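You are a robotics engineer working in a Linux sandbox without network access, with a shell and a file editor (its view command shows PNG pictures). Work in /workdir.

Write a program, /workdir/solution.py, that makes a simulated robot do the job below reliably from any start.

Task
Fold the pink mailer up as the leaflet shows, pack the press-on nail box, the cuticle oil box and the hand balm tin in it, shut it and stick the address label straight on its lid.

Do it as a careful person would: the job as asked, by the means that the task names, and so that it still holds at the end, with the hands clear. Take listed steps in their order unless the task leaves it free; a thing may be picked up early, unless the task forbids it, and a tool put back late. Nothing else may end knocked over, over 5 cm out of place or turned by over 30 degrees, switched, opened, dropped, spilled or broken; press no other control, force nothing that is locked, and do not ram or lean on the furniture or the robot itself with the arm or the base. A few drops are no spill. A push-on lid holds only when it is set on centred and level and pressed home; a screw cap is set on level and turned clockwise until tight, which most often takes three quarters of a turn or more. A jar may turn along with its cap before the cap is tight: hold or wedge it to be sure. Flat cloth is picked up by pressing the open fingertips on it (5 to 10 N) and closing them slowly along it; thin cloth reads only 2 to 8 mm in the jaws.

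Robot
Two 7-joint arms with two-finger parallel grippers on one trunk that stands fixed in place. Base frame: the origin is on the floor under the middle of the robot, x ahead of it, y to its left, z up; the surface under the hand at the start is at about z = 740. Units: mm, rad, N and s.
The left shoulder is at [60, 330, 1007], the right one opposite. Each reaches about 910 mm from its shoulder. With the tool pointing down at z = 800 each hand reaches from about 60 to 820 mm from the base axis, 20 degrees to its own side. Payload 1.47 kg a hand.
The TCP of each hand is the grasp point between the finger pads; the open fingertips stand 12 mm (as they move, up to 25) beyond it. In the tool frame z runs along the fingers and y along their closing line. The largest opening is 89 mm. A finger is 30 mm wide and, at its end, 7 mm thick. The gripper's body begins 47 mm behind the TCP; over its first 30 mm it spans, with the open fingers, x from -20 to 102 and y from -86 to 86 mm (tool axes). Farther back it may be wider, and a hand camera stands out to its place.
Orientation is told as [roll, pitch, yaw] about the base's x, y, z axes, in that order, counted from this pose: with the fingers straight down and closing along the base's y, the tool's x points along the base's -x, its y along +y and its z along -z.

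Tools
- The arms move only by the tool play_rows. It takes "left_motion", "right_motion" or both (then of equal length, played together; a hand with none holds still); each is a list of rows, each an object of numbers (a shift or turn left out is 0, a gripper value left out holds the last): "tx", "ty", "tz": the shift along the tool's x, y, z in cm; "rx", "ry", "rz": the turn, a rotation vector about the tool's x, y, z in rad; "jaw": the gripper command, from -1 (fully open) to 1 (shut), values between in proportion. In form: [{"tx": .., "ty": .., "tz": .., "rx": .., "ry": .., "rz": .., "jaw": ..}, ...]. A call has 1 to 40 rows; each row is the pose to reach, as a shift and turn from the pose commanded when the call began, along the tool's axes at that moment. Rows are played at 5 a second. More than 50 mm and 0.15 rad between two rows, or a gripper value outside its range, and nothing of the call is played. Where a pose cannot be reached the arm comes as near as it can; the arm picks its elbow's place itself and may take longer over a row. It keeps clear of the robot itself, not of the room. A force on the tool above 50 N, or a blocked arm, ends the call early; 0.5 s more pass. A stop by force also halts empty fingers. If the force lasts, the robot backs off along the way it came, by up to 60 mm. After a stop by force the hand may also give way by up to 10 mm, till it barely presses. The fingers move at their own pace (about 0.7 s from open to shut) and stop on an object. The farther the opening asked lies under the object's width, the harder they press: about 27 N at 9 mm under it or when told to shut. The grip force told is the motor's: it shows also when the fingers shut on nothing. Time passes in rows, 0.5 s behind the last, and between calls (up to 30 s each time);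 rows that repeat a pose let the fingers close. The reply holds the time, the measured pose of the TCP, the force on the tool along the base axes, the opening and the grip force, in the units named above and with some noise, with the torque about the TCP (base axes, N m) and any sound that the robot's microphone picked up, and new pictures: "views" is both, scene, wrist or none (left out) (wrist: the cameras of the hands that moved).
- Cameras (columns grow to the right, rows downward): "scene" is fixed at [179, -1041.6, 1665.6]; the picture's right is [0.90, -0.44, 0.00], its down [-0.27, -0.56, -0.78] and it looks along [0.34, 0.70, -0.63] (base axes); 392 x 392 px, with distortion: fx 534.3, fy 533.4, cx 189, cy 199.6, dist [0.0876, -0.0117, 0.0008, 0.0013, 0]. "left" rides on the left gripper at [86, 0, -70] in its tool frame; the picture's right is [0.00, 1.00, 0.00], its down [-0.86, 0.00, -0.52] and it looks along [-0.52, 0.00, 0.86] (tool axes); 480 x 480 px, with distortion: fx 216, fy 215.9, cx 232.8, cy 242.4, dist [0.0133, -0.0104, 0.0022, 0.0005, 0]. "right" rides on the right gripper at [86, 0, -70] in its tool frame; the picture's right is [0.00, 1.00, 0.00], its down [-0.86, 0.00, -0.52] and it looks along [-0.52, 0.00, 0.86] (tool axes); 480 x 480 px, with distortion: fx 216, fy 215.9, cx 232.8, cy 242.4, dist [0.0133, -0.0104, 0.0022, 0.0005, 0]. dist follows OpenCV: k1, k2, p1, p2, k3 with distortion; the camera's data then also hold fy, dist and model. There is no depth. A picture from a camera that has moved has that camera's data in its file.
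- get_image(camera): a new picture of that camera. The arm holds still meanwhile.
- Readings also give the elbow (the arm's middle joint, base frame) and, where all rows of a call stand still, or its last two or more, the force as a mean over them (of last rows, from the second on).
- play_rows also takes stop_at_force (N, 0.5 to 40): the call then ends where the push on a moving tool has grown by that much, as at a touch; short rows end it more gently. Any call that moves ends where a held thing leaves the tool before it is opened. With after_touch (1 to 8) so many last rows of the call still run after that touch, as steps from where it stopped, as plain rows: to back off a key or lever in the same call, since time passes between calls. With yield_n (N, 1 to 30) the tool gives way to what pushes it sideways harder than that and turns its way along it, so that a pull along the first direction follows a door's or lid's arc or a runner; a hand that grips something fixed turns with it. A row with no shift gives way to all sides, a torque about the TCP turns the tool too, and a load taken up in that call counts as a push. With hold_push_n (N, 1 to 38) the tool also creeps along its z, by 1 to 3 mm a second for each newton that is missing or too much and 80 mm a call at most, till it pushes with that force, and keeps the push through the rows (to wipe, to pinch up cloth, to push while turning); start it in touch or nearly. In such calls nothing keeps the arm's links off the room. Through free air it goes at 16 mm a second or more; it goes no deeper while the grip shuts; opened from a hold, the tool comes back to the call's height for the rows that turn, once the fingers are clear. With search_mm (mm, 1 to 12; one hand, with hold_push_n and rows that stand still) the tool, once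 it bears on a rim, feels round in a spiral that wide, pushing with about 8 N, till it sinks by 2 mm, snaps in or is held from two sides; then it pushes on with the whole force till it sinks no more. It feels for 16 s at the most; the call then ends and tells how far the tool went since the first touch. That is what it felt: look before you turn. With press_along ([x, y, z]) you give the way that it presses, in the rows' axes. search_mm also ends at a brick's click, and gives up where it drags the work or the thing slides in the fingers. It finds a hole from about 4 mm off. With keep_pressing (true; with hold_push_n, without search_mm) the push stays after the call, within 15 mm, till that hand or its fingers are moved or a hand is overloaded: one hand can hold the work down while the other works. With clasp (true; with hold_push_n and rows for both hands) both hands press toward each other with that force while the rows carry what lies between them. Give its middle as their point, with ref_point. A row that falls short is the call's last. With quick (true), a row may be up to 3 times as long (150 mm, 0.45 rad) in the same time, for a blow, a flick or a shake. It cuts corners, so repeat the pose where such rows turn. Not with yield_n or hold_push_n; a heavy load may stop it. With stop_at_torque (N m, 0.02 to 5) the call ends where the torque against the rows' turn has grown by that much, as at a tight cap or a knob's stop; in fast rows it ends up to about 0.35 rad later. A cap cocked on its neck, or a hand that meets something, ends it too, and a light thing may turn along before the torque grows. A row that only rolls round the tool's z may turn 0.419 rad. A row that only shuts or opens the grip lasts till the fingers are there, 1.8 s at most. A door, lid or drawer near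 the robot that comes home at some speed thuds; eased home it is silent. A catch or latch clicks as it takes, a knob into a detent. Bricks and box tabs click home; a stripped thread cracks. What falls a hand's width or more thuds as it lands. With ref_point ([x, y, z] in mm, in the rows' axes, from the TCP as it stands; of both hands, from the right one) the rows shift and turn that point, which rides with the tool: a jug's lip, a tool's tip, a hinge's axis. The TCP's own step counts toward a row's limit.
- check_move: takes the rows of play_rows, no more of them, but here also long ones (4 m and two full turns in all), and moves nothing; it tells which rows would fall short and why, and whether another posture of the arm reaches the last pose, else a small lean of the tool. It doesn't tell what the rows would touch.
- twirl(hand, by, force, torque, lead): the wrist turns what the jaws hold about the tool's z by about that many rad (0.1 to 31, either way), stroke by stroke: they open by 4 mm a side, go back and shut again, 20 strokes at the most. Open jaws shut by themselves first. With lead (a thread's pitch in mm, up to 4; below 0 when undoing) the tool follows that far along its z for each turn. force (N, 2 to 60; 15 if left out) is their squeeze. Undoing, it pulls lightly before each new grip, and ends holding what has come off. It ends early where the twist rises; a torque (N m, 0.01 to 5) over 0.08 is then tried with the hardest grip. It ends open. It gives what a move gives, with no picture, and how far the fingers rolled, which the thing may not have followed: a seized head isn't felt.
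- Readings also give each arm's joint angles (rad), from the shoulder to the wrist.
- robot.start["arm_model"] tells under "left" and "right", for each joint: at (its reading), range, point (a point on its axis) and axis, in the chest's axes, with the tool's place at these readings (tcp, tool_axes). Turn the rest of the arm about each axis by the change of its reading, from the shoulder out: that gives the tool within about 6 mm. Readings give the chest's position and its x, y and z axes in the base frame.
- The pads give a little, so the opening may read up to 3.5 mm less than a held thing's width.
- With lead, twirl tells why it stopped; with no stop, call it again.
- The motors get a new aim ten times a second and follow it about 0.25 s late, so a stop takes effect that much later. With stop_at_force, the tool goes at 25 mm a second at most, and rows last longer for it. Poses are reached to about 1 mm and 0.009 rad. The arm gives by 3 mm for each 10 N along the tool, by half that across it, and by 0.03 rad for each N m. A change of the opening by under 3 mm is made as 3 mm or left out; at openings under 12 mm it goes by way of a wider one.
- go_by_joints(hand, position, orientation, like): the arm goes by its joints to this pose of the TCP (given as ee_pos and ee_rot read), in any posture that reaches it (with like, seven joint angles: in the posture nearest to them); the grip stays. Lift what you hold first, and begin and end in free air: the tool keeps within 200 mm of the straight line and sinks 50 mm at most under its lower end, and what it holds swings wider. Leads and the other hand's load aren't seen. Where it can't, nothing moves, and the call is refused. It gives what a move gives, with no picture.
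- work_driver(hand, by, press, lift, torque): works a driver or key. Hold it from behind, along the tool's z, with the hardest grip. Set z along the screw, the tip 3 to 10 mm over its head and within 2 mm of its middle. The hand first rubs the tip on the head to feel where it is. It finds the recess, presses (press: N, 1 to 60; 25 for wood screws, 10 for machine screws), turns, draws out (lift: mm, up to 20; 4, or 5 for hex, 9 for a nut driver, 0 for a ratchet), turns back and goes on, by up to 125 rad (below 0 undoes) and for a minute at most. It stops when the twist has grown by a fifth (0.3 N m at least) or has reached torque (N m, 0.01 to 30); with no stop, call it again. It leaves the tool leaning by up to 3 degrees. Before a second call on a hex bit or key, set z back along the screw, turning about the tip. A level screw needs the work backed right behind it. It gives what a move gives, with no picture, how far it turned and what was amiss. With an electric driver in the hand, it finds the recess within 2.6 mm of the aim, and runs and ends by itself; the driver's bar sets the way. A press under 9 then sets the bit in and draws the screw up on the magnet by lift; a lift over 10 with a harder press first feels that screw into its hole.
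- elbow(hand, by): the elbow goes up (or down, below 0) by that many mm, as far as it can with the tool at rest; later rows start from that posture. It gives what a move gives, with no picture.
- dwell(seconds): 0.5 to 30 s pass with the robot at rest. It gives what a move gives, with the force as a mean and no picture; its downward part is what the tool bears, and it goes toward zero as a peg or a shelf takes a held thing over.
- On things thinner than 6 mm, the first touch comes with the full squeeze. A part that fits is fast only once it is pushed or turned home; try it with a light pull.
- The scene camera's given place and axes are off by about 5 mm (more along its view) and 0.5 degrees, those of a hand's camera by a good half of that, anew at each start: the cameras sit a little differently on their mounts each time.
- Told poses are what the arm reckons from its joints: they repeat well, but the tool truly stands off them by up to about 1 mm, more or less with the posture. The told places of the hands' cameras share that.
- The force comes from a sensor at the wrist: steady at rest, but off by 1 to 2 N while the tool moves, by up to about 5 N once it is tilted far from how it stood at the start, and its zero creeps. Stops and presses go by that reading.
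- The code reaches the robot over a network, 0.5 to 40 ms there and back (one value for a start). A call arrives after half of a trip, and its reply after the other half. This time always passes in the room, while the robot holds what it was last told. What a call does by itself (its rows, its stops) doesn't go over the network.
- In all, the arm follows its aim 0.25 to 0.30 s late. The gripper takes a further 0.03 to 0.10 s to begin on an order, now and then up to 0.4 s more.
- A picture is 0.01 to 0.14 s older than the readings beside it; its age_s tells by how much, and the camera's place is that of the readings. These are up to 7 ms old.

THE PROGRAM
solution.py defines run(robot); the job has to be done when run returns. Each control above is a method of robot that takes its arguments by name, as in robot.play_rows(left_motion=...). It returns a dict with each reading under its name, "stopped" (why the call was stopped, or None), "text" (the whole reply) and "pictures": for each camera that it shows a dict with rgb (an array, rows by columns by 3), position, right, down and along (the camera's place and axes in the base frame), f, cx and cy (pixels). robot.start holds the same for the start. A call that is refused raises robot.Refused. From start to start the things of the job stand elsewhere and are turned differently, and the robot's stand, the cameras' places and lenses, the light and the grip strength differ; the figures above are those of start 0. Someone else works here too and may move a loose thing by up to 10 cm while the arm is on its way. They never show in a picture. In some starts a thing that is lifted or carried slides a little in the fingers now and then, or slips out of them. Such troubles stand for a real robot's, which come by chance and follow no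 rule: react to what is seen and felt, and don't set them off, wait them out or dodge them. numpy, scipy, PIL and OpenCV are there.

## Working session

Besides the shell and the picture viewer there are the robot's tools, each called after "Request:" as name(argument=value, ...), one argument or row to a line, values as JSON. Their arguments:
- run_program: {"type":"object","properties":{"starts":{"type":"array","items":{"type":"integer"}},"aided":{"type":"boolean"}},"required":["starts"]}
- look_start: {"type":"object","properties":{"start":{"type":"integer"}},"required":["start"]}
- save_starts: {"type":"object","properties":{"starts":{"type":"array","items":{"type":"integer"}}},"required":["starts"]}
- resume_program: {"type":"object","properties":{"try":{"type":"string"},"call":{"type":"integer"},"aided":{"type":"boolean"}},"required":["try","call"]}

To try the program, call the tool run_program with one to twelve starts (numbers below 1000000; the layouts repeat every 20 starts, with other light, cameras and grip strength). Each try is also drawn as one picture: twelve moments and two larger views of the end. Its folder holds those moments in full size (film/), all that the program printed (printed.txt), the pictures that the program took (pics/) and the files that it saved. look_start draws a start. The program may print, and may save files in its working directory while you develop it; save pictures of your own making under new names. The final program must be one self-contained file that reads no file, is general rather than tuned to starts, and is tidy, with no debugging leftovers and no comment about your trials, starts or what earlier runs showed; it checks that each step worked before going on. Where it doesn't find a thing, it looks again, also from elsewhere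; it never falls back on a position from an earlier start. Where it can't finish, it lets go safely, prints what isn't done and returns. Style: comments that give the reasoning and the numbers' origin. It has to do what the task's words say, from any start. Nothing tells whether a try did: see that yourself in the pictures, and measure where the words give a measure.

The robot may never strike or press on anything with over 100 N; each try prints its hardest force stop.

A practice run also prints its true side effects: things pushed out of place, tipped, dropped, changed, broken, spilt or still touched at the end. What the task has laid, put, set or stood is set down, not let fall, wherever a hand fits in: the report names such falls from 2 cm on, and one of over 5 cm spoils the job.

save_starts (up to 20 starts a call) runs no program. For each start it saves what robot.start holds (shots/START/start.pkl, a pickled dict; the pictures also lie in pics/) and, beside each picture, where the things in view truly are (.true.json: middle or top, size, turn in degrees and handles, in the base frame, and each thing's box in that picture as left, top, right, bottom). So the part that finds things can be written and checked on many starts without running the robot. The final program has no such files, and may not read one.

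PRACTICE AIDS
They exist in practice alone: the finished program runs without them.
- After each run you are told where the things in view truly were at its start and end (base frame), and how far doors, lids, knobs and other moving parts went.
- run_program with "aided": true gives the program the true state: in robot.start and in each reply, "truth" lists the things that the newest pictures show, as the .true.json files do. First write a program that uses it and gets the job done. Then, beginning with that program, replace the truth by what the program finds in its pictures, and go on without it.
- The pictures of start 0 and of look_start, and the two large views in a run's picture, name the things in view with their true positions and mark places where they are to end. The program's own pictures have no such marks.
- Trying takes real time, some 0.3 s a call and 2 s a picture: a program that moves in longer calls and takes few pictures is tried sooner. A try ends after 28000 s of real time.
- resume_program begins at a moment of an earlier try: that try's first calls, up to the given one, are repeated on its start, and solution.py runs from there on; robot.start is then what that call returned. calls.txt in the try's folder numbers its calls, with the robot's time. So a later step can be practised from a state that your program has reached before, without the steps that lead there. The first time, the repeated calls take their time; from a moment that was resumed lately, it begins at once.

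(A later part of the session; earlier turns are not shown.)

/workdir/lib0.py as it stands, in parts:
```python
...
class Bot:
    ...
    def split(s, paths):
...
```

```bash
cd /workdir && sed -n 150,235p runs/081_start144/calls.txt | cut -c1-220; ls runs/081_start144/pics | grep png | tail -70 | tr '\n' ' '
```

```text
150 281.3 s play_rows
151 285.4 s play_rows
152 289.0 s play_rows
153 291.5 s play_rows
154 293.3 s play_rows
155 294.8 s play_rows
156 295.8 s play_rows
157 297.5 s play_rows
158 299.1 s play_rows
159 300.1 s play_rows
160 302.9 s play_rows
161 304.4 s play_rows
162 305.4 s play_rows
163 307.9 s play_rows
164 312.7 s go_by_joints
165 314.4 s play_rows
166 314.4 s get_image
167 314.5 s get_image
168 316.1 s play_rows
169 319.1 s go_by_joints
170 321.2 s play_rows
171 321.2 s get_image
172 321.3 s get_image
173 323.6 s play_rows
174 329.0 s play_rows
175 329.0 s get_image
176 330.6 s play_rows
177 330.7 s get_image
178 332.5 s play_rows
179 334.1 s play_rows
180 336.6 s play_rows
181 337.6 s play_rows
182 341.1 s play_rows
183 341.1 s get_image
184 344.2 s play_rows
185 346.4 s play_rows
186 348.7 s play_rows
187 349.8 s play_rows
188 351.3 s play_rows
189 351.3 s get_image
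190 351.3 s get_image
191 353.0 s play_rows
192 354.8 s play_rows
193 354.8 s get_image
194 356.0 s play_rows
195 357.7 s play_rows
196 359.4 s play_rows
197 360.4 s play_rows
198 362.3 s play_rows
199 362.3 s get_image
200 364.5 s play_rows
201 365.5 s play_rows
202 366.8 s play_rows
203 366.9 s get_image
204 366.9 s get_image
205 368.4 s play_rows
206 371.2 s play_rows
207 371.2 s get_image
208 373.4 s play_rows
209 373.4 s get_image
210 374.5 s play_rows
211 374.5 s get_image
212 376.6 s play_rows
213 381.3 s play_rows
214 381.3 s get_image
215 382.9 s play_rows
216 382.9 s get_image
217 384.3 s play_rows
218 388.1 s go_by_joints
219 392.6 s play_rows
220 392.6 s get_image
221 394.2 s play_rows
222 394.2 s get_image
223 395.7 s play_rows
224 399.4 s go_by_joints
225 404.4 s play_rows
226 404.4 s get_image
227 405.8 s play_rows
228 405.8 s get_image
229 407.2 s play_rows
230 411.0 s go_by_joints
231 415.8 s play_rows
232 415.8 s get_image
233 417.2 s play_rows
234 417.2 s get_image
235 418.7 s play_rows
155_left.png 156_right.png 175_right.png 176_left.png 199_right.png 200_left.png 204_left.png 205_right.png 209_left.png 211_left.png 217_right.png 224_left.png 225_right.png 228_left.png 234_right.png 239_left.png 240_right.png 243_left.png 245_left.png 247_left.png 250_left.png 252_left.png 257_left.png 259_left.png 263_left.png 265_left.png 270_left.png 272_left.png 276_left.png 278_left.png 283_left.png 284_right.png 285_left.png 286_right.png 290_left.png 291_right.png 294_left.png 296_left.png 301_left.png 303_left.png 307_left.png 309_left.png 314_left.png 316_left.png 320_left.png 322_left.png 327_left.png 329_left.png 333_left.png 335_left.png 339_left.png 340_right.png 341_left.png 342_right.png 347_left.png 348_right.png 351_left.png 353_left.png 357_left.png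 359_left.png 364_left.png 366_left.png 370_left.png 372_left.png 376_left.png 378_left.png 383_left.png 385_left.png 389_left.png 391_left.png 
```

```bash
cd /workdir && cat src/a_base.py src/d_bench.py
```

```text
"""Fold the mailer, pack the three goods, shut it and stick the address label on its lid.

The order is the leaflet's: front and back wall up, ears in, side walls rolled over them until they
lock, goods in, wings and tuck flap in, lid down, label on. The hand cameras measure the mailer's
place and the angles of its creases before each fold, and every step is checked by sight, by touch,
by the jaws' opening or by the click of the tabs. Lengths are in mm, angles in degrees, forces in N.
"""
import re
from contextlib import suppress
from functools import partial
from typing import NamedTuple, Optional

import cv2
import numpy as np
from scipy.spatial.transform import Rotation

X, Y, Z = np.eye(3)
LEFT, RIGHT = -1, 1                      # a side is also the sign of u on that side of the mailer
NAME = {LEFT: "left", RIGHT: "right"}


class Trouble(Exception):
    """A step did not work and there is no way left to mend it."""


class Slipped(Trouble):
    """What was being carried has left the fingers."""

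    def __init__(self):
        super().__init__("the thing in the hand slipped out")


# ---------------------------------------------------------------- geometry

def vec(*parts):
    return np.array(parts, float)


def unit(v):
    return np.asarray(v, float) / np.linalg.norm(v)


def cos_sin(deg):
    return np.cos(np.radians(deg)), np.sin(np.radians(deg))


def rot(axis, deg):
    return cv2.Rodrigues(unit(axis) * np.radians(deg))[0]


def rotvec(R):
    return Rotation.from_matrix(R).as_rotvec()


def aim(along, camera_side):
    """Tool axes with the fingers pointing `along` and the camera towards `camera_side`."""
    z = unit(along)
    x = unit(camera_side - z * (z @ camera_side))
    return np.c_[x, np.cross(z, x), z]


DOWN = aim(-Z, -X)                       # the orientation that the robot calls [0, 0, 0]
OPEN = 89.0                              # the largest opening of the jaws
WRIST = 247.0                            # from the TCP back to the wrist
REACH = 340.0, 680.0                     # from the shoulder to the wrist, with a margin to both ends


def upright(side, yaw):
    """Fingers down, with the camera towards the robot (0), the other hand (90) or outwards (270)."""
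    return rot(Z, -side * yaw) @ DOWN


def tip_length(gap):
    """How far the fingertips stand beyond the TCP: they swing on 58.8 mm links, 25 at the most."""
    return 25.0 - 58.8 + np.sqrt(58.8 ** 2 - (gap / 2 - 8) ** 2)


class Pose(NamedTuple):
    """A pose of the TCP and the opening to ask for (None leaves the fingers alone)."""
    p: np.ndarray
    R: np.ndarray
    gap: Optional[float] = None

    def shifted(self, by):
        return self._replace(p=self.p + by)

    def raised(self, mm):
        return self.shifted(Z * mm)

    def backed(self, mm):
        return self.shifted(-self.R[:, 2] * mm)

    def opened(self, gap):
        return self._replace(gap=gap)

    def turned(self, axis, point, deg):
        R = rot(axis, deg)
        return Pose(point + R @ (self.p - point), R @ self.R, self.gap)


def tips_at(point, R, gap):
    """The pose that puts the middle between the fingertips at `point`."""
    return Pose(np.asarray(point, float) - R[:, 2] * tip_length(gap), R, gap)


class Frame:
    """A level frame: origin and turn about the vertical. Calling it maps a pose to the base."""

    def __init__(self, origin, yaw):
        self.origin, self.yaw, self.R = np.asarray(origin, float), float(yaw), rot(Z, yaw)

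    def __call__(self, pose):
        return Pose(self.origin + self.R @ pose.p, self.R @ pose.R, pose.gap)

    def local(self, pose):
        return Pose(self.R.T @ (pose.p - self.origin), self.R.T @ pose.R, pose.gap)

    def point(self, *uvw):
        return self.origin + self.R @ vec(*uvw)

    def way(self, *uvw):
        return self.R @ vec(*uvw)


def between(keys, steps):
    """The rows of `keys` with `steps` equal steps from each to the next, without the first."""
    keys = np.array(keys, float)
    return [a + (b - a) * (i + 1) / steps for a, b in zip(keys, keys[1:]) for i in range(steps)]


# ---------------------------------------------------------------- the arms

class Arms:
    """Both arms, driven by absolute poses. Paths and goals are dicts keyed by side."""

    ROW_MM, ROW_RAD = 48.0, 0.145        # just inside what play_rows allows between two rows
    ROWS = 40                            # and the most rows that one call takes

    def __init__(self, robot):
        self.robot, self.reply, self.heard, self.carrying = robot, robot.start, "", None
        self.at = {side: self.measured(side) for side in NAME}
        chest, axes = vec(*robot.start["chest position"]), np.array(robot.start["chest axes"])
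        self.shoulder = {side: chest + robot.start["arm_model"][NAME[side]]["point"][1] @ axes for side in NAME}

    def reading(self, side, what):
        return np.array(self.reply[f"{NAME[side]}_{what}"], float)

    def measured(self, side):
        R = Rotation.from_euler("xyz", self.reading(side, "ee_rot")).as_matrix() @ DOWN
        return Pose(self.reading(side, "ee_pos"), R)

    def gap(self, side):
        return float(self.reading(side, "grip_width"))

    def take(self, reply):
        self.reply = reply
        self.heard += " ".join(line for line in reply["text"].split("\n") if "heard" in line)

    def rows(self, side, poses):
        """Absolute poses as rows of play_rows: shifts in cm and turns from the pose last commanded."""
        start, rows = self.at[side], []
        for pose in poses:
            numbers = np.r_[start.R.T @ (pose.p - start.p) / 10, rotvec(start.R.T @ pose.R)]
            rows.append(dict(zip(("tx", "ty", "tz", "rx", "ry", "rz"), map(float, numbers))))
            if pose.gap is not None:
                rows[-1]["jaw"] = float(np.clip(1 - 2 * pose.gap / OPEN, -1, 1))
        return rows

    def subdivided(self, paths, mm, rad):
        """The paths cut into rows no longer than that, both hands keeping in step."""
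        out = {side: [self.at[side]] for side in paths}
        for goals in zip(*paths.values()):
            legs = [(out[side], out[side][-1], goal, rotvec(out[side][-1].R.T @ goal.R))
                    for side, goal in zip(paths, goals)]
            n = max(max(np.linalg.norm(b.p - a.p) / mm, np.linalg.norm(turn) / rad, 1)
                    for _, a, b, turn in legs)
            n = int(np.ceil(n))
            for path, a, b, turn in legs:
                path += [Pose(a.p + (b.p - a.p) * t, a.R @ cv2.Rodrigues(turn * t)[0], b.gap)
                         for t in np.arange(1, n + 1) / n]
        return {side: path[1:] for side, path in out.items()}

    def play(self, paths, step=ROW_MM, **options):
        """Follow the paths. Returns True if a touch (stop_at_force) ended them early."""
        paths = self.subdivided(paths, step, self.ROW_RAD)
        while paths:
            part = {side: path[:self.ROWS] for side, path in paths.items()}
            motions = {f"{NAME[side]}_motion": self.rows(side, path) for side, path in part.items()}
            self.take(self.robot.play_rows(**motions, **options))
            stopped, text = self.reply["stopped"], self.reply["text"]
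            short = re.search(r"row (\d+): [^)]*short by ([\d.]+) mm", text)
            for side, path in part.items():
                lost = stopped or short or "hold_push_n" in options
                self.at[side] = self.measured(side) if lost else path[-1].opened(None)
            for side in NAME:
                # A hand that gave way or crept has a new aim; once it is free, that is where it is.
                free = np.linalg.norm(self.reading(side, "force")) < 3
                if free and np.linalg.norm(self.measured(side).p - self.at[side].p) > 2.5:
                    self.at[side] = self.measured(side)
            done = self.ROWS
            if stopped and "held thing left" in stopped and self.carrying:
                raise Slipped()
            elif stopped and "held thing left" in stopped:
                # Card that springs off a finger also counts as a thing leaving the hand.
                done = int(re.search(r"stopped in row (\d+)", text).group(1)) - 1
            elif stopped and "stop_at_force" in options:
                return True
            elif stopped:
                raise Trouble(f"a move was stopped: {stopped}")
            elif short and float(short.group(2)) > 15:
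                raise Trouble("a pose was out of reach")
            elif short:
                done = int(short.group(1))               # a row that falls short ends the call
            paths = {side: path[done:] for side, path in paths.items() if path[done:]}
            paths = paths and self.subdivided(paths, self.ROW_MM, self.ROW_RAD)
        return False

    def move(self, side, *poses, **options):
        return self.play({side: poses}, **options)

    def grip(self, side, gap, rows=5):
        """Work the fingers in place and tell the opening at which they end."""
        self.move(side, *[self.at[side].opened(gap)] * rows)
        return self.gap(side)

    @staticmethod
    def lean_and_yaw(R, near):
        """Split an orientation into a lean from the vertical and the yaw nearest to `near`."""
        axis = np.cross(-Z, R[:, 2])
        lean = axis / max(np.linalg.norm(axis), 1e-9) * np.arctan2(np.linalg.norm(axis), -R[2, 2])
        level = cv2.Rodrigues(-lean)[0] @ R @ DOWN.T
        return lean, near + (np.degrees(np.arctan2(level[1, 0], level[0, 0])) - near + 180) % 360 - 180

    def fly(self, goals):
        """Go straight through free air, turning the way round that keeps the wrist off its stop.
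        The last joint is at its middle with the camera pointing away from the shoulder, which over
        the table is a yaw of about 150 degrees for the left hand and -150 for the right."""
        ends = {}
        for side, goal in goals.items():
            ends[side] = (self.at[side], *self.lean_and_yaw(self.at[side].R, -side * self.yaw(side)),
                          goal, *self.lean_and_yaw(goal.R, -side * 150))
        n = max(max(np.linalg.norm(b.p - a.p) / 45, 1,
                    np.hypot(np.linalg.norm(lean1 - lean0), np.radians(yaw1 - yaw0)) / 0.135)
                for a, lean0, yaw0, b, lean1, yaw1 in ends.values())
        n = int(np.ceil(n))
        self.play({side: [Pose(a.p + (b.p - a.p) * t,
                               cv2.Rodrigues(lean0 + (lean1 - lean0) * t)[0]
                               @ rot(Z, yaw0 + (yaw1 - yaw0) * t) @ DOWN, b.gap)
                          for t in np.arange(1, n + 1) / n]
                   for side, (a, lean0, yaw0, b, lean1, yaw1) in ends.items()})

    def yaw(self, side):
        """The hand's yaw, counted as in `upright`."""
        wrist = np.degrees(self.reading(side, "joint angles")[6])
        return -side * self.lean_and_yaw(self.at[side].R, -side * (150 + wrist))[1]

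    def in_order(self, side, spread):
        """Rows drag the upper arm round, in the end against its stops. The elbow belongs over the line
        to the hand, or `spread` 35 degrees outwards, which the wrist needs to lean out with its camera
        towards the robot."""
        angles = np.degrees(self.reading(side, "joint angles"))
        return abs(angles[2] - 90 * spread) < 30 and (angles[1] > 25 or not spread)

    def turn(self, side, yaw, spread=False):
        """Turn the upright hand in free air, and put the arm in order."""
        p = self.at[side].p
        inwards = side * np.degrees(np.arctan2(*(p - self.shoulder[side])[1::-1]))
        # The joints of an arm that reaches straight for the hand, and how they differ with the elbow out.
        elbow = np.degrees(self.reading(side, "joint angles")[3])
        like = vec(inwards, 0, 0, elbow, 0, 65, inwards + yaw - 180)
        like += spread * vec(-90, 35, 95, 0, -35, 7, 15)
        if not self.in_order(side, spread) or abs(self.yaw(side) - yaw) > 90:
            with suppress(self.robot.Refused):
                self.take(self.robot.go_by_joints(hand=NAME[side], position=p.tolist(),
                                                  orientation=[0.0, 0.0, float(np.radians(-side * yaw))],
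                                                  like=np.radians(like).tolist()))
                self.at[side] = self.measured(side) if self.reply["stopped"] else Pose(p, upright(side, yaw))
        if abs(self.yaw(side) - yaw) > 1:
            self.fly({side: Pose(p, upright(side, yaw))})

    def eased(self, side, pose):
        """The pose, leant about its fingertips if the arm would be stretched or folded up. Away from
        the shoulder it leans 14 degrees at most, which the wrist can still follow."""
        to_wrist = pose.backed(WRIST).p - self.shoulder[side]
        excess = np.linalg.norm(to_wrist) - np.clip(np.linalg.norm(to_wrist), *REACH)
        return pose.turned(np.cross(to_wrist, Z), pose.backed(-tip_length(pose.gap)).p,
                           max(np.degrees(excess / WRIST), -14))

    def press(self, side, newtons, keep=False):
        """Creep straight down until the hand pushes with that force."""
        along = [float(c) for c in self.at[side].R.T @ -Z]
        self.take(self.robot.play_rows(**{f"{NAME[side]}_motion": [{}] * 6}, hold_push_n=newtons,
                                       press_along=along, keep_pressing=keep))
        self.at[side] = self.measured(side)

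    def ease(self, side):
        """Give way until the load is gone: the arm yields 0.3 mm/N along the tool, half that across."""
        R = self.at[side].R
        self.move(side, self.at[side].shifted(R @ (R.T @ self.reading(side, "force") * (0.15, 0.15, 0.3))))


# ---------------------------------------------------------------- the bench

# The wrist's yaw, and how far ahead of, beside and above the blank's middle the hands look from.
SURVEY = [(25, 40, 150, 270), (110, 0, 175, 200), (190, -40, 150, 270), (270, 0, 150, 170), (280, 40, 110, 280)]


class Bench:
    """What is known of the table and the things on it, and the looking that keeps it up to date."""

    def __init__(self, robot):
        self.robot, self.arms = robot, Arms(robot)
        self.cameras = {side: Camera() for side in NAME}
        # Until the blank has been seen: the middle of the room that both hands reach.
        self.mailer = {**FLAT, "x": 520.0, "y": 0.0, "z": 740.0, "yaw": -90.0}
        self.edge, self.things, self.holder = None, {}, None

    @property
    def box(self):
        return frame_of(self.mailer)

    def locked(self, side):
        return self.mailer["inner", side] > 90

    def look(self, *sides):
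        return [View(self.robot.get_image(camera=NAME[side])["pictures"][NAME[side]], self.cameras[side])
                for side in sides]

    def survey(self):
        """Find the blank, the table's edge and the other things, and calibrate both cameras.
        Seen with the wrist turned four ways and from two heights, the blank's known outline tells
        each camera's error from the blank's own place and from the height of the table."""
        def coarsely(views):
            model, score = search(views, mailer_shape, self.mailer, PINK, self.mailer["z"], 320,
                                  range(-150, -29, 4), cell=4)
            self.mailer = model if score > 0.6 else self.mailer

        coarsely([View(self.robot.start["pictures"][NAME[side]], self.cameras[side]) for side in NAME])
        missing = ["flat mailer"]
        for extra in (0, 30, 60):
            pairs, x, y = [], min(self.mailer["x"], 520), np.clip(self.mailer["y"], -120, 120)
            for yaw, ahead, aside, height in SURVEY:
                place = vec(x + ahead, y, self.mailer["z"] + height + extra)
                self.arms.fly({s: Pose(place - s * aside * Y, upright(s, yaw), 60) for s in NAME})
                for side in NAME:
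                    self.arms.turn(side, yaw)
                pairs.append(self.look(LEFT, RIGHT))
            views = []
            for camera, its_views in zip(self.cameras.values(), zip(*pairs)):
                camera.balance(its_views)
                views += [View(view.picture, camera) for view in its_views]
            coarsely(views)
            model, agreeing = fit(views, mailer_shape, self.mailer, dict(x=10, y=10, z=1, yaw=5), PINK,
                                  [camera.mount for camera in self.cameras.values()])
            if agreeing > 600:                           # a third of the blank's outline
                self.mailer, self.edge = model, table_edge(views, model)
                # The search covers all that the right hand reaches for the label, the left for the goods.
                for block, u in ((LABEL, 320), *((good, -280) for good in GOODS)):
                    x, y, z = self.box.point(u, 50, FEEDER.height * (block is LABEL))
                    self.things[block] = dict(x=x, y=y, z=z, yaw=-90.0)
                missing = [block.name for block in self.things if not self.find(block, views, 300)]
                if not missing:
                    return
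        raise Trouble(f"not found: {', '.join(missing)}")

    def find(self, block, views, span):
        """Look for a thing up to `span` from where it was last seen, and tell if it is there."""
        model = self.things[block]
        yaws = [0] if block.round else range(-180, 0, 10)
        model, _ = search(views, block.shape, model, block.colour, model["z"] + block.height, span, yaws)
        model, agreeing = fit(views, block.shape, model, dict(x=10, y=10, yaw=10), block.colour, spacing=4)
        found = agreeing > 0.3 * block.length and likeness(views, block.shape(model), block.colour) > 0.6
        if found:
            self.things[block] = model
        return found

    def see_mailer(self, sides, angles=None):
        """Measure the mailer's place and the named creases (name: how far off it may be)."""
        views, model = self.look(*sides), self.mailer
        for attempt in range(3):
            model, agreeing = fit(views, mailer_shape, model, {"x": 5, "y": 5, "yaw": 3, **(angles or {})}, PINK)
            # The silhouette must match the pink patch, and about a wall's length of outline agree.
            if likeness(views, mailer_shape(model), PINK) > 0.85 and agreeing > 150:
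                self.mailer = model
                return views
            # It isn't where it was left: search around, and then once more with new pictures.
            views = self.look(*sides) if attempt else views
            model = self.shoved(views[0])
        raise Trouble("the mailer does not look as it should")

    def shoved(self, view):
        """The mailer's likeliest place if it has been pushed, by somewhat over 10 cm at the most."""
        yaws = self.mailer["yaw"] + np.arange(-44, 45, 4)
        return search([view], mailer_shape, self.mailer, PINK, self.mailer["z"], 130, yaws)[0]

    def see_afresh(self):
        """Measure the mailer without relying on where it was, or on how its walls and lid stood."""
        views = self.look(LEFT, RIGHT)
        for again in range(2):
            for side in NAME:
                if self.mailer["top", side]:
                    self.choose(views, [side_wall(side, LOCKED), side_wall(side, SPRUNG)])
            loose = ["lid"] if self.locked(LEFT) else ["front", "back", "lid"]
            self.try_angles(views, loose * 2)
            self.choose(views, [self.mailer, *map(self.shoved, views)])
        self.see_mailer([LEFT, RIGHT], dict.fromkeys(loose, 10))

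    def choose(self, views, changes):
        """Make the one of these changes to the mailer's model that the pictures agree with best."""
        self.mailer = max(({**self.mailer, **change} for change in changes),
                          key=lambda model: likeness(views, mailer_shape(model), PINK))

    def try_angles(self, views, names):
        """Find these creases' angles to 10 degrees, one after the other, wherever they stand."""
        for name in names:
            self.choose(views, [{name: float(deg)} for deg in range(90, -11, -10)])

    def clear_hands(self):
        """Set down what is carried, let go of everything and wait beside the mailer."""
        arms, carrier = self.arms, self.arms.carrying
        arms.carrying = self.holder = None
        with suppress(Trouble, self.robot.Refused):
            if carrier:
                arms.move(carrier, arms.at[carrier].raised(self.mailer["z"] - arms.at[carrier].p[2]), stop_at_force=3)
        for side in NAME:
            with suppress(Trouble, self.robot.Refused):
                if arms.at[side].p[2] < self.mailer["z"] + 190:
                    arms.grip(side, min(arms.gap(side) + 22, OPEN), rows=4)
                    arms.move(side, arms.at[side].backed(70))
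                self.hover(side, 270)

    def hover(self, side, yaw, gap=OPEN, spread=False):
        """Wait above the table, well beside the mailer: when the arm is put in order the hand swings
        by up to 90 mm inwards and 50 down, and its camera must still clear the lid."""
        now = self.arms.yaw(side)
        on_the_way = yaw if abs(now - yaw) < 90 else np.clip(now, 25, 280)
        self.arms.fly({side: Pose(self.box.point(side * 290, -30, 255), upright(side, on_the_way), gap)})
        self.arms.turn(side, yaw, spread)

    def inspect(self, side, yaw, angles, spread=False, out=140):
        """Bring that hand's camera close and measure the mailer with both cameras."""
        if abs(self.arms.yaw(side) - yaw) > 45 or not self.arms.in_order(side, spread):
            self.hover(side, yaw, spread=spread)
        self.arms.fly({side: Pose(self.box.point(side * out, -20, 210), upright(side, yaw), OPEN)})
        return self.see_mailer([side, -side], angles)

    def roomiest(self, body, xs, wish, tall=(), low=()):
        """Where to put the mailer, square to the robot. The rectangles (u0, u1, v0, v1) of its `body`
        must keep off everything on the way there; of the room for the hands, `low` must be clear of
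        everything and `tall` of the feeder. A nudge does the goods no harm, so they count less; with
        room to spare, the place nearest to `wish` wins."""
        places = np.stack(np.meshgrid(xs, np.arange(-220, 221, 5.0)), -1).reshape(-1, 2)
        cost = 0.003 * ((places - wish) ** 2).sum(1)
        now, label = self.box, frame_of(self.things[LABEL])
        feeder = dict(zip("xyz", label.point(0, FEEDER_BEHIND, -FEEDER.height)), yaw=label.yaw)
        for block, model in {**self.things, FEEDER: feeder}.items():
            points, depths = block.border(model)[:, :2], []
            for t in (0.25, 0.5, 0.75, 1):
                offsets = points - (now.origin[:2] * (1 - t) + places * t)[:, None]
                u, v = (offsets @ rot(Z, now.yaw * (1 - t) - 90 * t)[:2, :2]).T
                room = [] if t < 1 else [*low] if block in GOODS else [*low, *tall]
                depths += [np.min([u - u0, u1 - u, v - v0, v1 - v], 0).max(0) for u0, u1, v0, v1 in body + room]
            cost += (0.1 if block in GOODS else 1.0) * np.maximum(np.max(depths, 0) + 15, 0) ** 2
        return Frame((*places[cost.argmin()], self.mailer["z"]), -90)

    def slide(self, side, goal):
        """Slide the mailer to `goal` with the hand that grips it, 1 mm up so that it doesn't bind."""
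        pose = goal(self.box.local(self.arms.at[side]))
        self.arms.move(side, self.arms.at[side].raised(1), pose.raised(1), pose, step=20)
        self.mailer.update(x=goal.origin[0], y=goal.origin[1], yaw=goal.yaw)


def table_edge(views, blank):
    """The x of the table's front edge: where, before the blank, the dull floor turns to strongly
    coloured wood. Edges down on the floor shift from view to view, so only this one adds up."""
    centre, half, cell, rise = (blank["x"] - 170, blank["y"]), 100, 2.0, 0
    for view in views:
        wood, colour, pink = (view.on_plane(image, centre, blank["z"], half, cell)
                              for image in (view.mask(WOOD), np.abs(view.chroma), view.mask(PINK)))
        step = (colour[3:] - colour[:-3]) / np.maximum(colour[3:], 30)
        rise += ((step > 0.25) & (wood[3:] > 0.9) & (colour[:-3] > 0) & (pink[:-3] < 0.5)).sum(1) * cell
    best = rise.argmax()
    near = np.abs(np.arange(len(rise)) - best) < 5
    if rise[best] < max(500, 1.5 * rise[~near].max()):
        raise Trouble("the table's edge was not found")
    return float(centre[0] + (np.average(np.flatnonzero(near), weights=rise[near]) + 1.5 - half) * cell)
```

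```bash
cd /workdir && cat mont.py | head -30; python3 - <<'E'
from PIL import Image, ImageDraw
names="224_left 228_left 234_right 239_left 243_left 245_left 247_left 250_left 252_left".split()
W=400
im=Image.new('RGB',(3*W,3*W))
for i,n in enumerate(names):
    a=Image.open(f'runs/081_start144/pics/{n}.png').convert('RGB').resize((W,W))
    ImageDraw.Draw(a).text((4,4),n,fill=(255,255,0))
    im.paste(a,((i%3)*W,(i//3)*W))
im.save('v/m144.png')
E
```

```text
import sys,glob,cv2,numpy as np,os
# mont.py run cam size idx...   (idx: picture numbers, or 'last:N')
run=sorted(glob.glob('/workdir/runs/%s*'%sys.argv[1]))[-1] if sys.argv[1]!='-' else sorted(glob.glob('/workdir/runs/*'))[-1]
cams=sys.argv[2].split(','); S=int(sys.argv[3])
fs=sorted(f for f in glob.glob(run+'/pics/*.png') if any(f.endswith(c+'.png') for c in cams))
a=sys.argv[4:]
if a and a[0].startswith('last'): fs=fs[-int(a[0][5:]):]
elif a: fs=[f for f in fs if int(os.path.basename(f)[:3]) in map(int,a)]
ims=[cv2.resize(cv2.imread(f),(S,S),interpolation=cv2.INTER_AREA if S<400 else cv2.INTER_CUBIC) for f in fs]
for im,f in zip(ims,fs): cv2.putText(im,os.path.basename(f)[:-4],(5,15),0,0.5,(0,255,255),1)
n=min(len(ims),max(1,1280//S))
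while len(ims)%n: ims.append(ims[0]*0)
cv2.imwrite('/workdir/v/a.png',np.vstack([np.hstack(ims[i:i+n]) for i in range(0,len(ims),n)])); print(run,[os.path.basename(f) for f in fs])
```

View /workdir/v/m144.png

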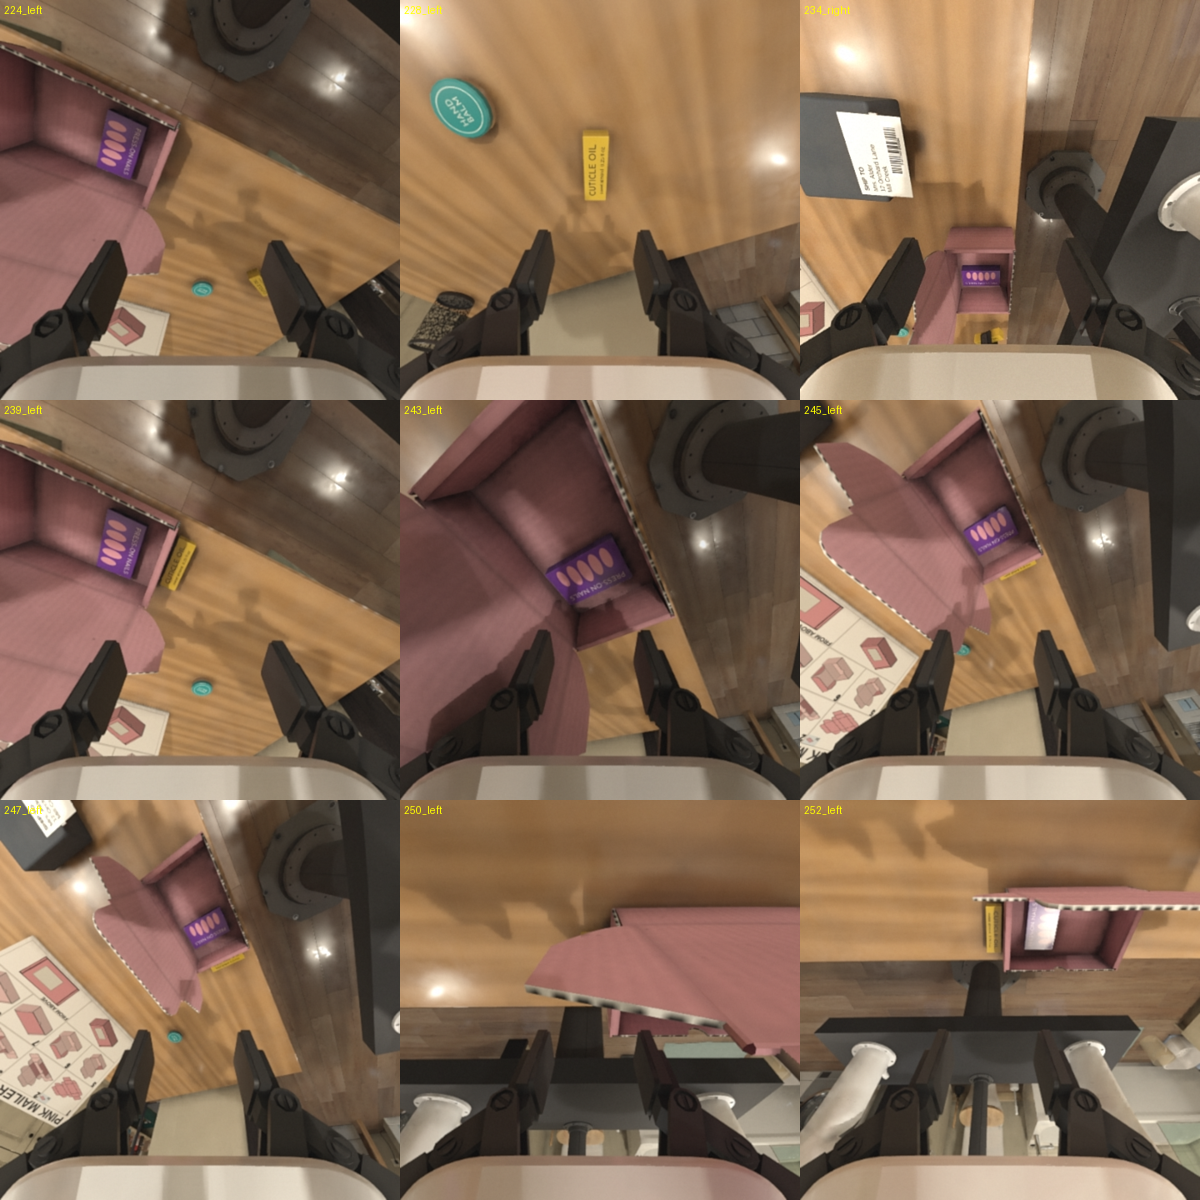

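```bash
cd /workdir && cat src/z_dev.py mk.py src/y_main.py; grep -n "Block(" -A1 src/c_models.py | head -30; sed -n 1,32p runs/081_start142/calls.txt | tr '\n' ';'
```

```text
# ---- development only
import pickle, time, traceback
np.set_printoptions(precision=1, suppress=True, linewidth=170)
def log(*a):
    DEV.f.write(' '.join(map(str, a)) + '\n'); DEV.f.flush()
def short_angles(truth):
    return ' '.join(('%s=%.1f' if FINE else '%s=%.0f') % (''.join(w[0] for w in t['name'].split()[2:]).upper(), t['now']) for n, t in sorted(truth.items()) if 'now' in t and abs(t['now']) > 1.5)
class Logged:
    def __init__(s, r):
        s.r = r; s.start = r.start; s.Refused = r.Refused; s.n = 0; s.pics = 0; s.truth = {t['name']: t for t in r.start.get('truth', [])}; s.fresh = {}; s.f = open('log.txt', 'w')
    def __getattr__(s, name):
        def call(**kw):
            out = getattr(s.r, name)(**kw); s.n += 1
            s.fresh = {t['name']: t for t in out.get('truth', [])}; s.truth.update(s.fresh)
            notes = [l[:230] for l in out['text'].split('\n') if not l.startswith(('time', 'left_', 'right_', 'chest', 'left joints allow', 'right joints allow', 'stops so far', 'taken'))]
            where = '/'.join('%s:%d' % (f.name, f.lineno) for f in traceback.extract_stack()[:-1] if f.filename == traceback.extract_stack()[-1].filename and f.name not in ('run', 'play', 'move', 'call', 'w', '<listcomp>'))
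            if name == 'get_image':
                s.pics += 1; s.f.write('#%d picture %s\n' % (s.n, kw['camera'])); return out
            s.f.write('#%d %s t=%s %s %s %s %s\n' % (s.n, where, out.get('time'), name.replace('play_rows', ''), ''.join('%s%d' % (k[0], len(v)) for k, v in kw.items() if k.endswith('motion')), ' '.join('%s=%s' % (k, v) for k, v in kw.items() if not k.endswith('motion') and k != 'press_along'), ('!! ' + ' | '.join(notes)) if notes else ''))
            if 'left_ee_pos' in out:
                s.f.write('     ' + ''.join(' %s %s F%s w%.1f/%.0f q%s' % (h[0], np.array(out[h + '_ee_pos']).round().astype(int), np.array(out[h + '_force']).round().astype(int), out[h + '_grip_width'], out[h + '_finger_force'], np.degrees(out[h + '_joint angles']).round().astype(int)) for h in ('left', 'right')) + '\n')
            m = s.fresh.get('pink mailer')
            if s.fresh: s.f.write('      T %s %s\n' % (m and '(%d %d %d %d %d)' % (*m['centre'], m['yaw'], m['tilt']), short_angles(s.fresh)))
            s.f.flush()
            return out
        return call
_fit = fit
def fit(views, shape, model, free, colour, *a, **k):
    m, ag = _fit(views, shape, model, free, colour, *a, **k)
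    name = 'pink mailer' if shape is mailer_shape else getattr(getattr(shape, '__self__', None), 'name', 'address label'); t = DEV.truth.get(name)
    err = t and np.array([m['x'] - t['centre'][0], m['y'] - t['centre'][1], (m['yaw'] - t['yaw'] + 90) % 180 - 90])
    log('FIT', name, 'agree %.0f' % ag, 'like', round(float(likeness(views, shape(m), colour)), 2), [round(float(likeness([v], shape(m), colour)), 2) for v in views] if len(views) == 2 else '', ' '.join('%s=%.1f' % (k if isinstance(k, str) else k[0] + '%+d' % k[1], m[k]) for k in free), 'ERR', err, short_angles(DEV.truth) if shape is mailer_shape else '')
    DEV.fits.append((DEV.n, name, dict(m), [(v.position, v.mount.copy()) for v in views])) if hasattr(DEV, 'fits') else None
    return m, ag
_search = search
def search(views, shape, model, *a, **k):
    m, sc = _search(views, shape, model, *a, **k)
    name = 'pink mailer' if shape is mailer_shape else shape.__self__.name; t = DEV.truth.get(name)
    log('SEARCH', name, 'score %.2f' % sc, 'moved', np.array([m['x'] - model['x'], m['y'] - model['y']]), 'ERR', t and np.array([m['x'] - t['centre'][0], m['y'] - t['centre'][1], (m['yaw'] - t['yaw'] + 90) % 180 - 90]), t and (t['centre'], t.get('tilt')))
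    return m, sc
_room = Bench.roomiest
def w(self, *a, **k):
    F = _room(self, *a, **k); log('ROOM', F.origin); return F
Bench.roomiest = w
RESUME = None; FINE = True
#RESUME
_run = run
class Enough(BaseException): pass
def run(robot):
    global DEV
    DEV = Logged(robot); DEV.__dict__['fits'] = []; states = {}; first = [0]
    if RESUME:
        first[0], DEV.n, st, at = pickle.loads(RESUME); init = Bench.__init__
        def w(bench, robot):
            init(bench, robot); bench.__dict__.update(st)
            bench.things = {b: st['things'][b.name] for b in GOODS + (LABEL,) if b.name in st['things']}
            bench.arms.at = {s: Pose(*at[s]) for s in NAME}; bench.cameras = {s: Camera() for s in NAME}
            for s in NAME: bench.cameras[s].__dict__.update(st['cameras'][s])
        Bench.__init__ = w
    def wrap(number, name, step):
        def w(bench):
            if number < first[0]: return
            first[0] = 0
            st = {k: v for k, v in bench.__dict__.items() if k not in ('robot', 'arms')}; st['cameras'] = {s: dict(c.__dict__) for s, c in bench.cameras.items()}; st['things'] = {b.name: m for b, m in bench.things.items()}
            states.setdefault(number, pickle.dumps((number, DEV.n, st, {s: tuple(p) for s, p in bench.arms.at.items()}))); pickle.dump(states, open('states.pkl', 'wb'))
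            log('==== STEP', number, name, 'call', DEV.n)
            if number == LAST: raise Enough()
            try: step(bench)
            except (Trouble, robot.Refused) as e:
                print('TROUBLE in', number, 'call', DEV.n); log('TROUBLE', e); bench.look(LEFT, RIGHT); raise
            if number == 0: log('MOUNTS', [(c.mount, (c.gains*100).round()) for c in bench.cameras.values()], 'edge', bench.edge)
        return w
    STEPS[:] = [(name, wrap(i, name, step)) for i, (name, step) in enumerate(STEPS)]
    try: _run(DEV); print('END')
    except Enough: print('ENOUGH')
    except Exception: print('CRASH', traceback.format_exc()[-600:])
    finally: pickle.dump(DEV.fits, open('fits.pkl', 'wb'))
LAST = None
import sys,glob,pickle
# mk.py [final] | [last=N] [try step]
a=sys.argv[1:]
parts=sorted(glob.glob('/workdir/src/[a-y]_*.py')); s=''.join(open(f).read() for f in parts)
if a[:1]!=['final']:
    d=open('/workdir/src/z_dev.py').read()
    for x in [x for x in a if x.startswith('last=')]: d=d.replace('LAST = None','LAST = '+x[5:]); a.remove(x)
    if 'exp' in a: a.remove('exp'); d=d.replace('_run = run\n',open('/workdir/exp.py').read()+'_run = run\n')
    if a:
        run=sorted(glob.glob('/workdir/runs/%s*'%a[0]))[-1]; st=pickle.load(open(run+'/states.pkl','rb'))[int(a[1])]
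        d=d.replace('#RESUME','RESUME = %r'%st); print(run,'call',pickle.loads(st)[1])
    s+=d
open('/workdir/solution.py','w').write(s); compile(s,'s','exec')


# ---------------------------------------------------------------- the job

STEPS = [("find the things", Bench.survey),
         ("raise the front wall", raise_front_wall),
         ("raise the back wall", crease_back_wall),
         ("fold the left ears in", partial(fold_ears, side=LEFT)),
         ("fold the right ears in", partial(fold_ears, side=RIGHT)),
         ("roll the left side wall", roll_left_side),
         ("roll the right side wall", roll_right_side),
         ("set the tray in place", place_tray),
         ("pack the goods", pack_goods),
         ("fold the lid's flaps", crease_lid),
         ("shut the lid", shut_lid),
         ("lay the label on", lay_label),
         ("press the label down", rub_label)]


def carry_out(bench, name, step):
    """Try a step up to three times, and tell if it is done. After a mishap the hands let go, and the
    mailer is measured anew."""
    for attempt in range(3):
        try:
            if attempt and bench.things:
                bench.see_afresh()
            step(bench)
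            return True
        except (Trouble, bench.robot.Refused) as trouble:
            print(f"Could not {name}: {trouble}.")
            bench.clear_hands()
    return False


def run(robot):
    bench = Bench(robot)
    for number, (name, step) in enumerate(STEPS):
        if not carry_out(bench, name, step):
            print(f"Not done: {', '.join(name for name, _ in STEPS[number:])}.")
            return
    bench.clear_hands()
71:class Block(NamedTuple):
72-    """A thing that is an upright prism of one colour; its long side is its u axis."""
--
98:NAILS = Block("press-on nail box", PURPLE, 85, 52, 17)
99:OIL = Block("cuticle oil box", YELLOW, 80, 26, 20)
100:TIN = Block("hand balm tin", TEAL, 50, 50, 18, round=True)
101-GOODS = NAILS, OIL, TIN
102:LABEL = Block("address label", WHITE, 96, 64, 0)
103:FEEDER = Block("label feeder", None, 120, 118, 75)
104-FEEDER_BEHIND = 51.0                             # from the label's middle to the feeder's
1 1.6 s play_rows;2 4.5 s go_by_joints;3 4.5 s get_image;4 4.5 s get_image;5 7.4 s play_rows;6 7.4 s get_image;7 7.4 s get_image;8 10.2 s play_rows;9 10.3 s get_image;10 10.3 s get_image;11 13.1 s play_rows;12 14.6 s go_by_joints;13 14.6 s get_image;14 14.7 s get_image;15 15.9 s play_rows;16 15.9 s get_image;17 16.0 s get_image;18 20.3 s play_rows;19 20.3 s get_image;20 20.4 s get_image;21 22.4 s play_rows;22 26.1 s play_rows;23 27.5 s play_rows;24 27.5 s get_image;25 27.6 s get_image;26 30.1 s play_rows;27 35.4 s go_by_joints;28 36.9 s play_rows;29 37.7 s play_rows;30 39.5 s play_rows;31 42.0 s play_rows;32 47.7 s play_rows;
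```

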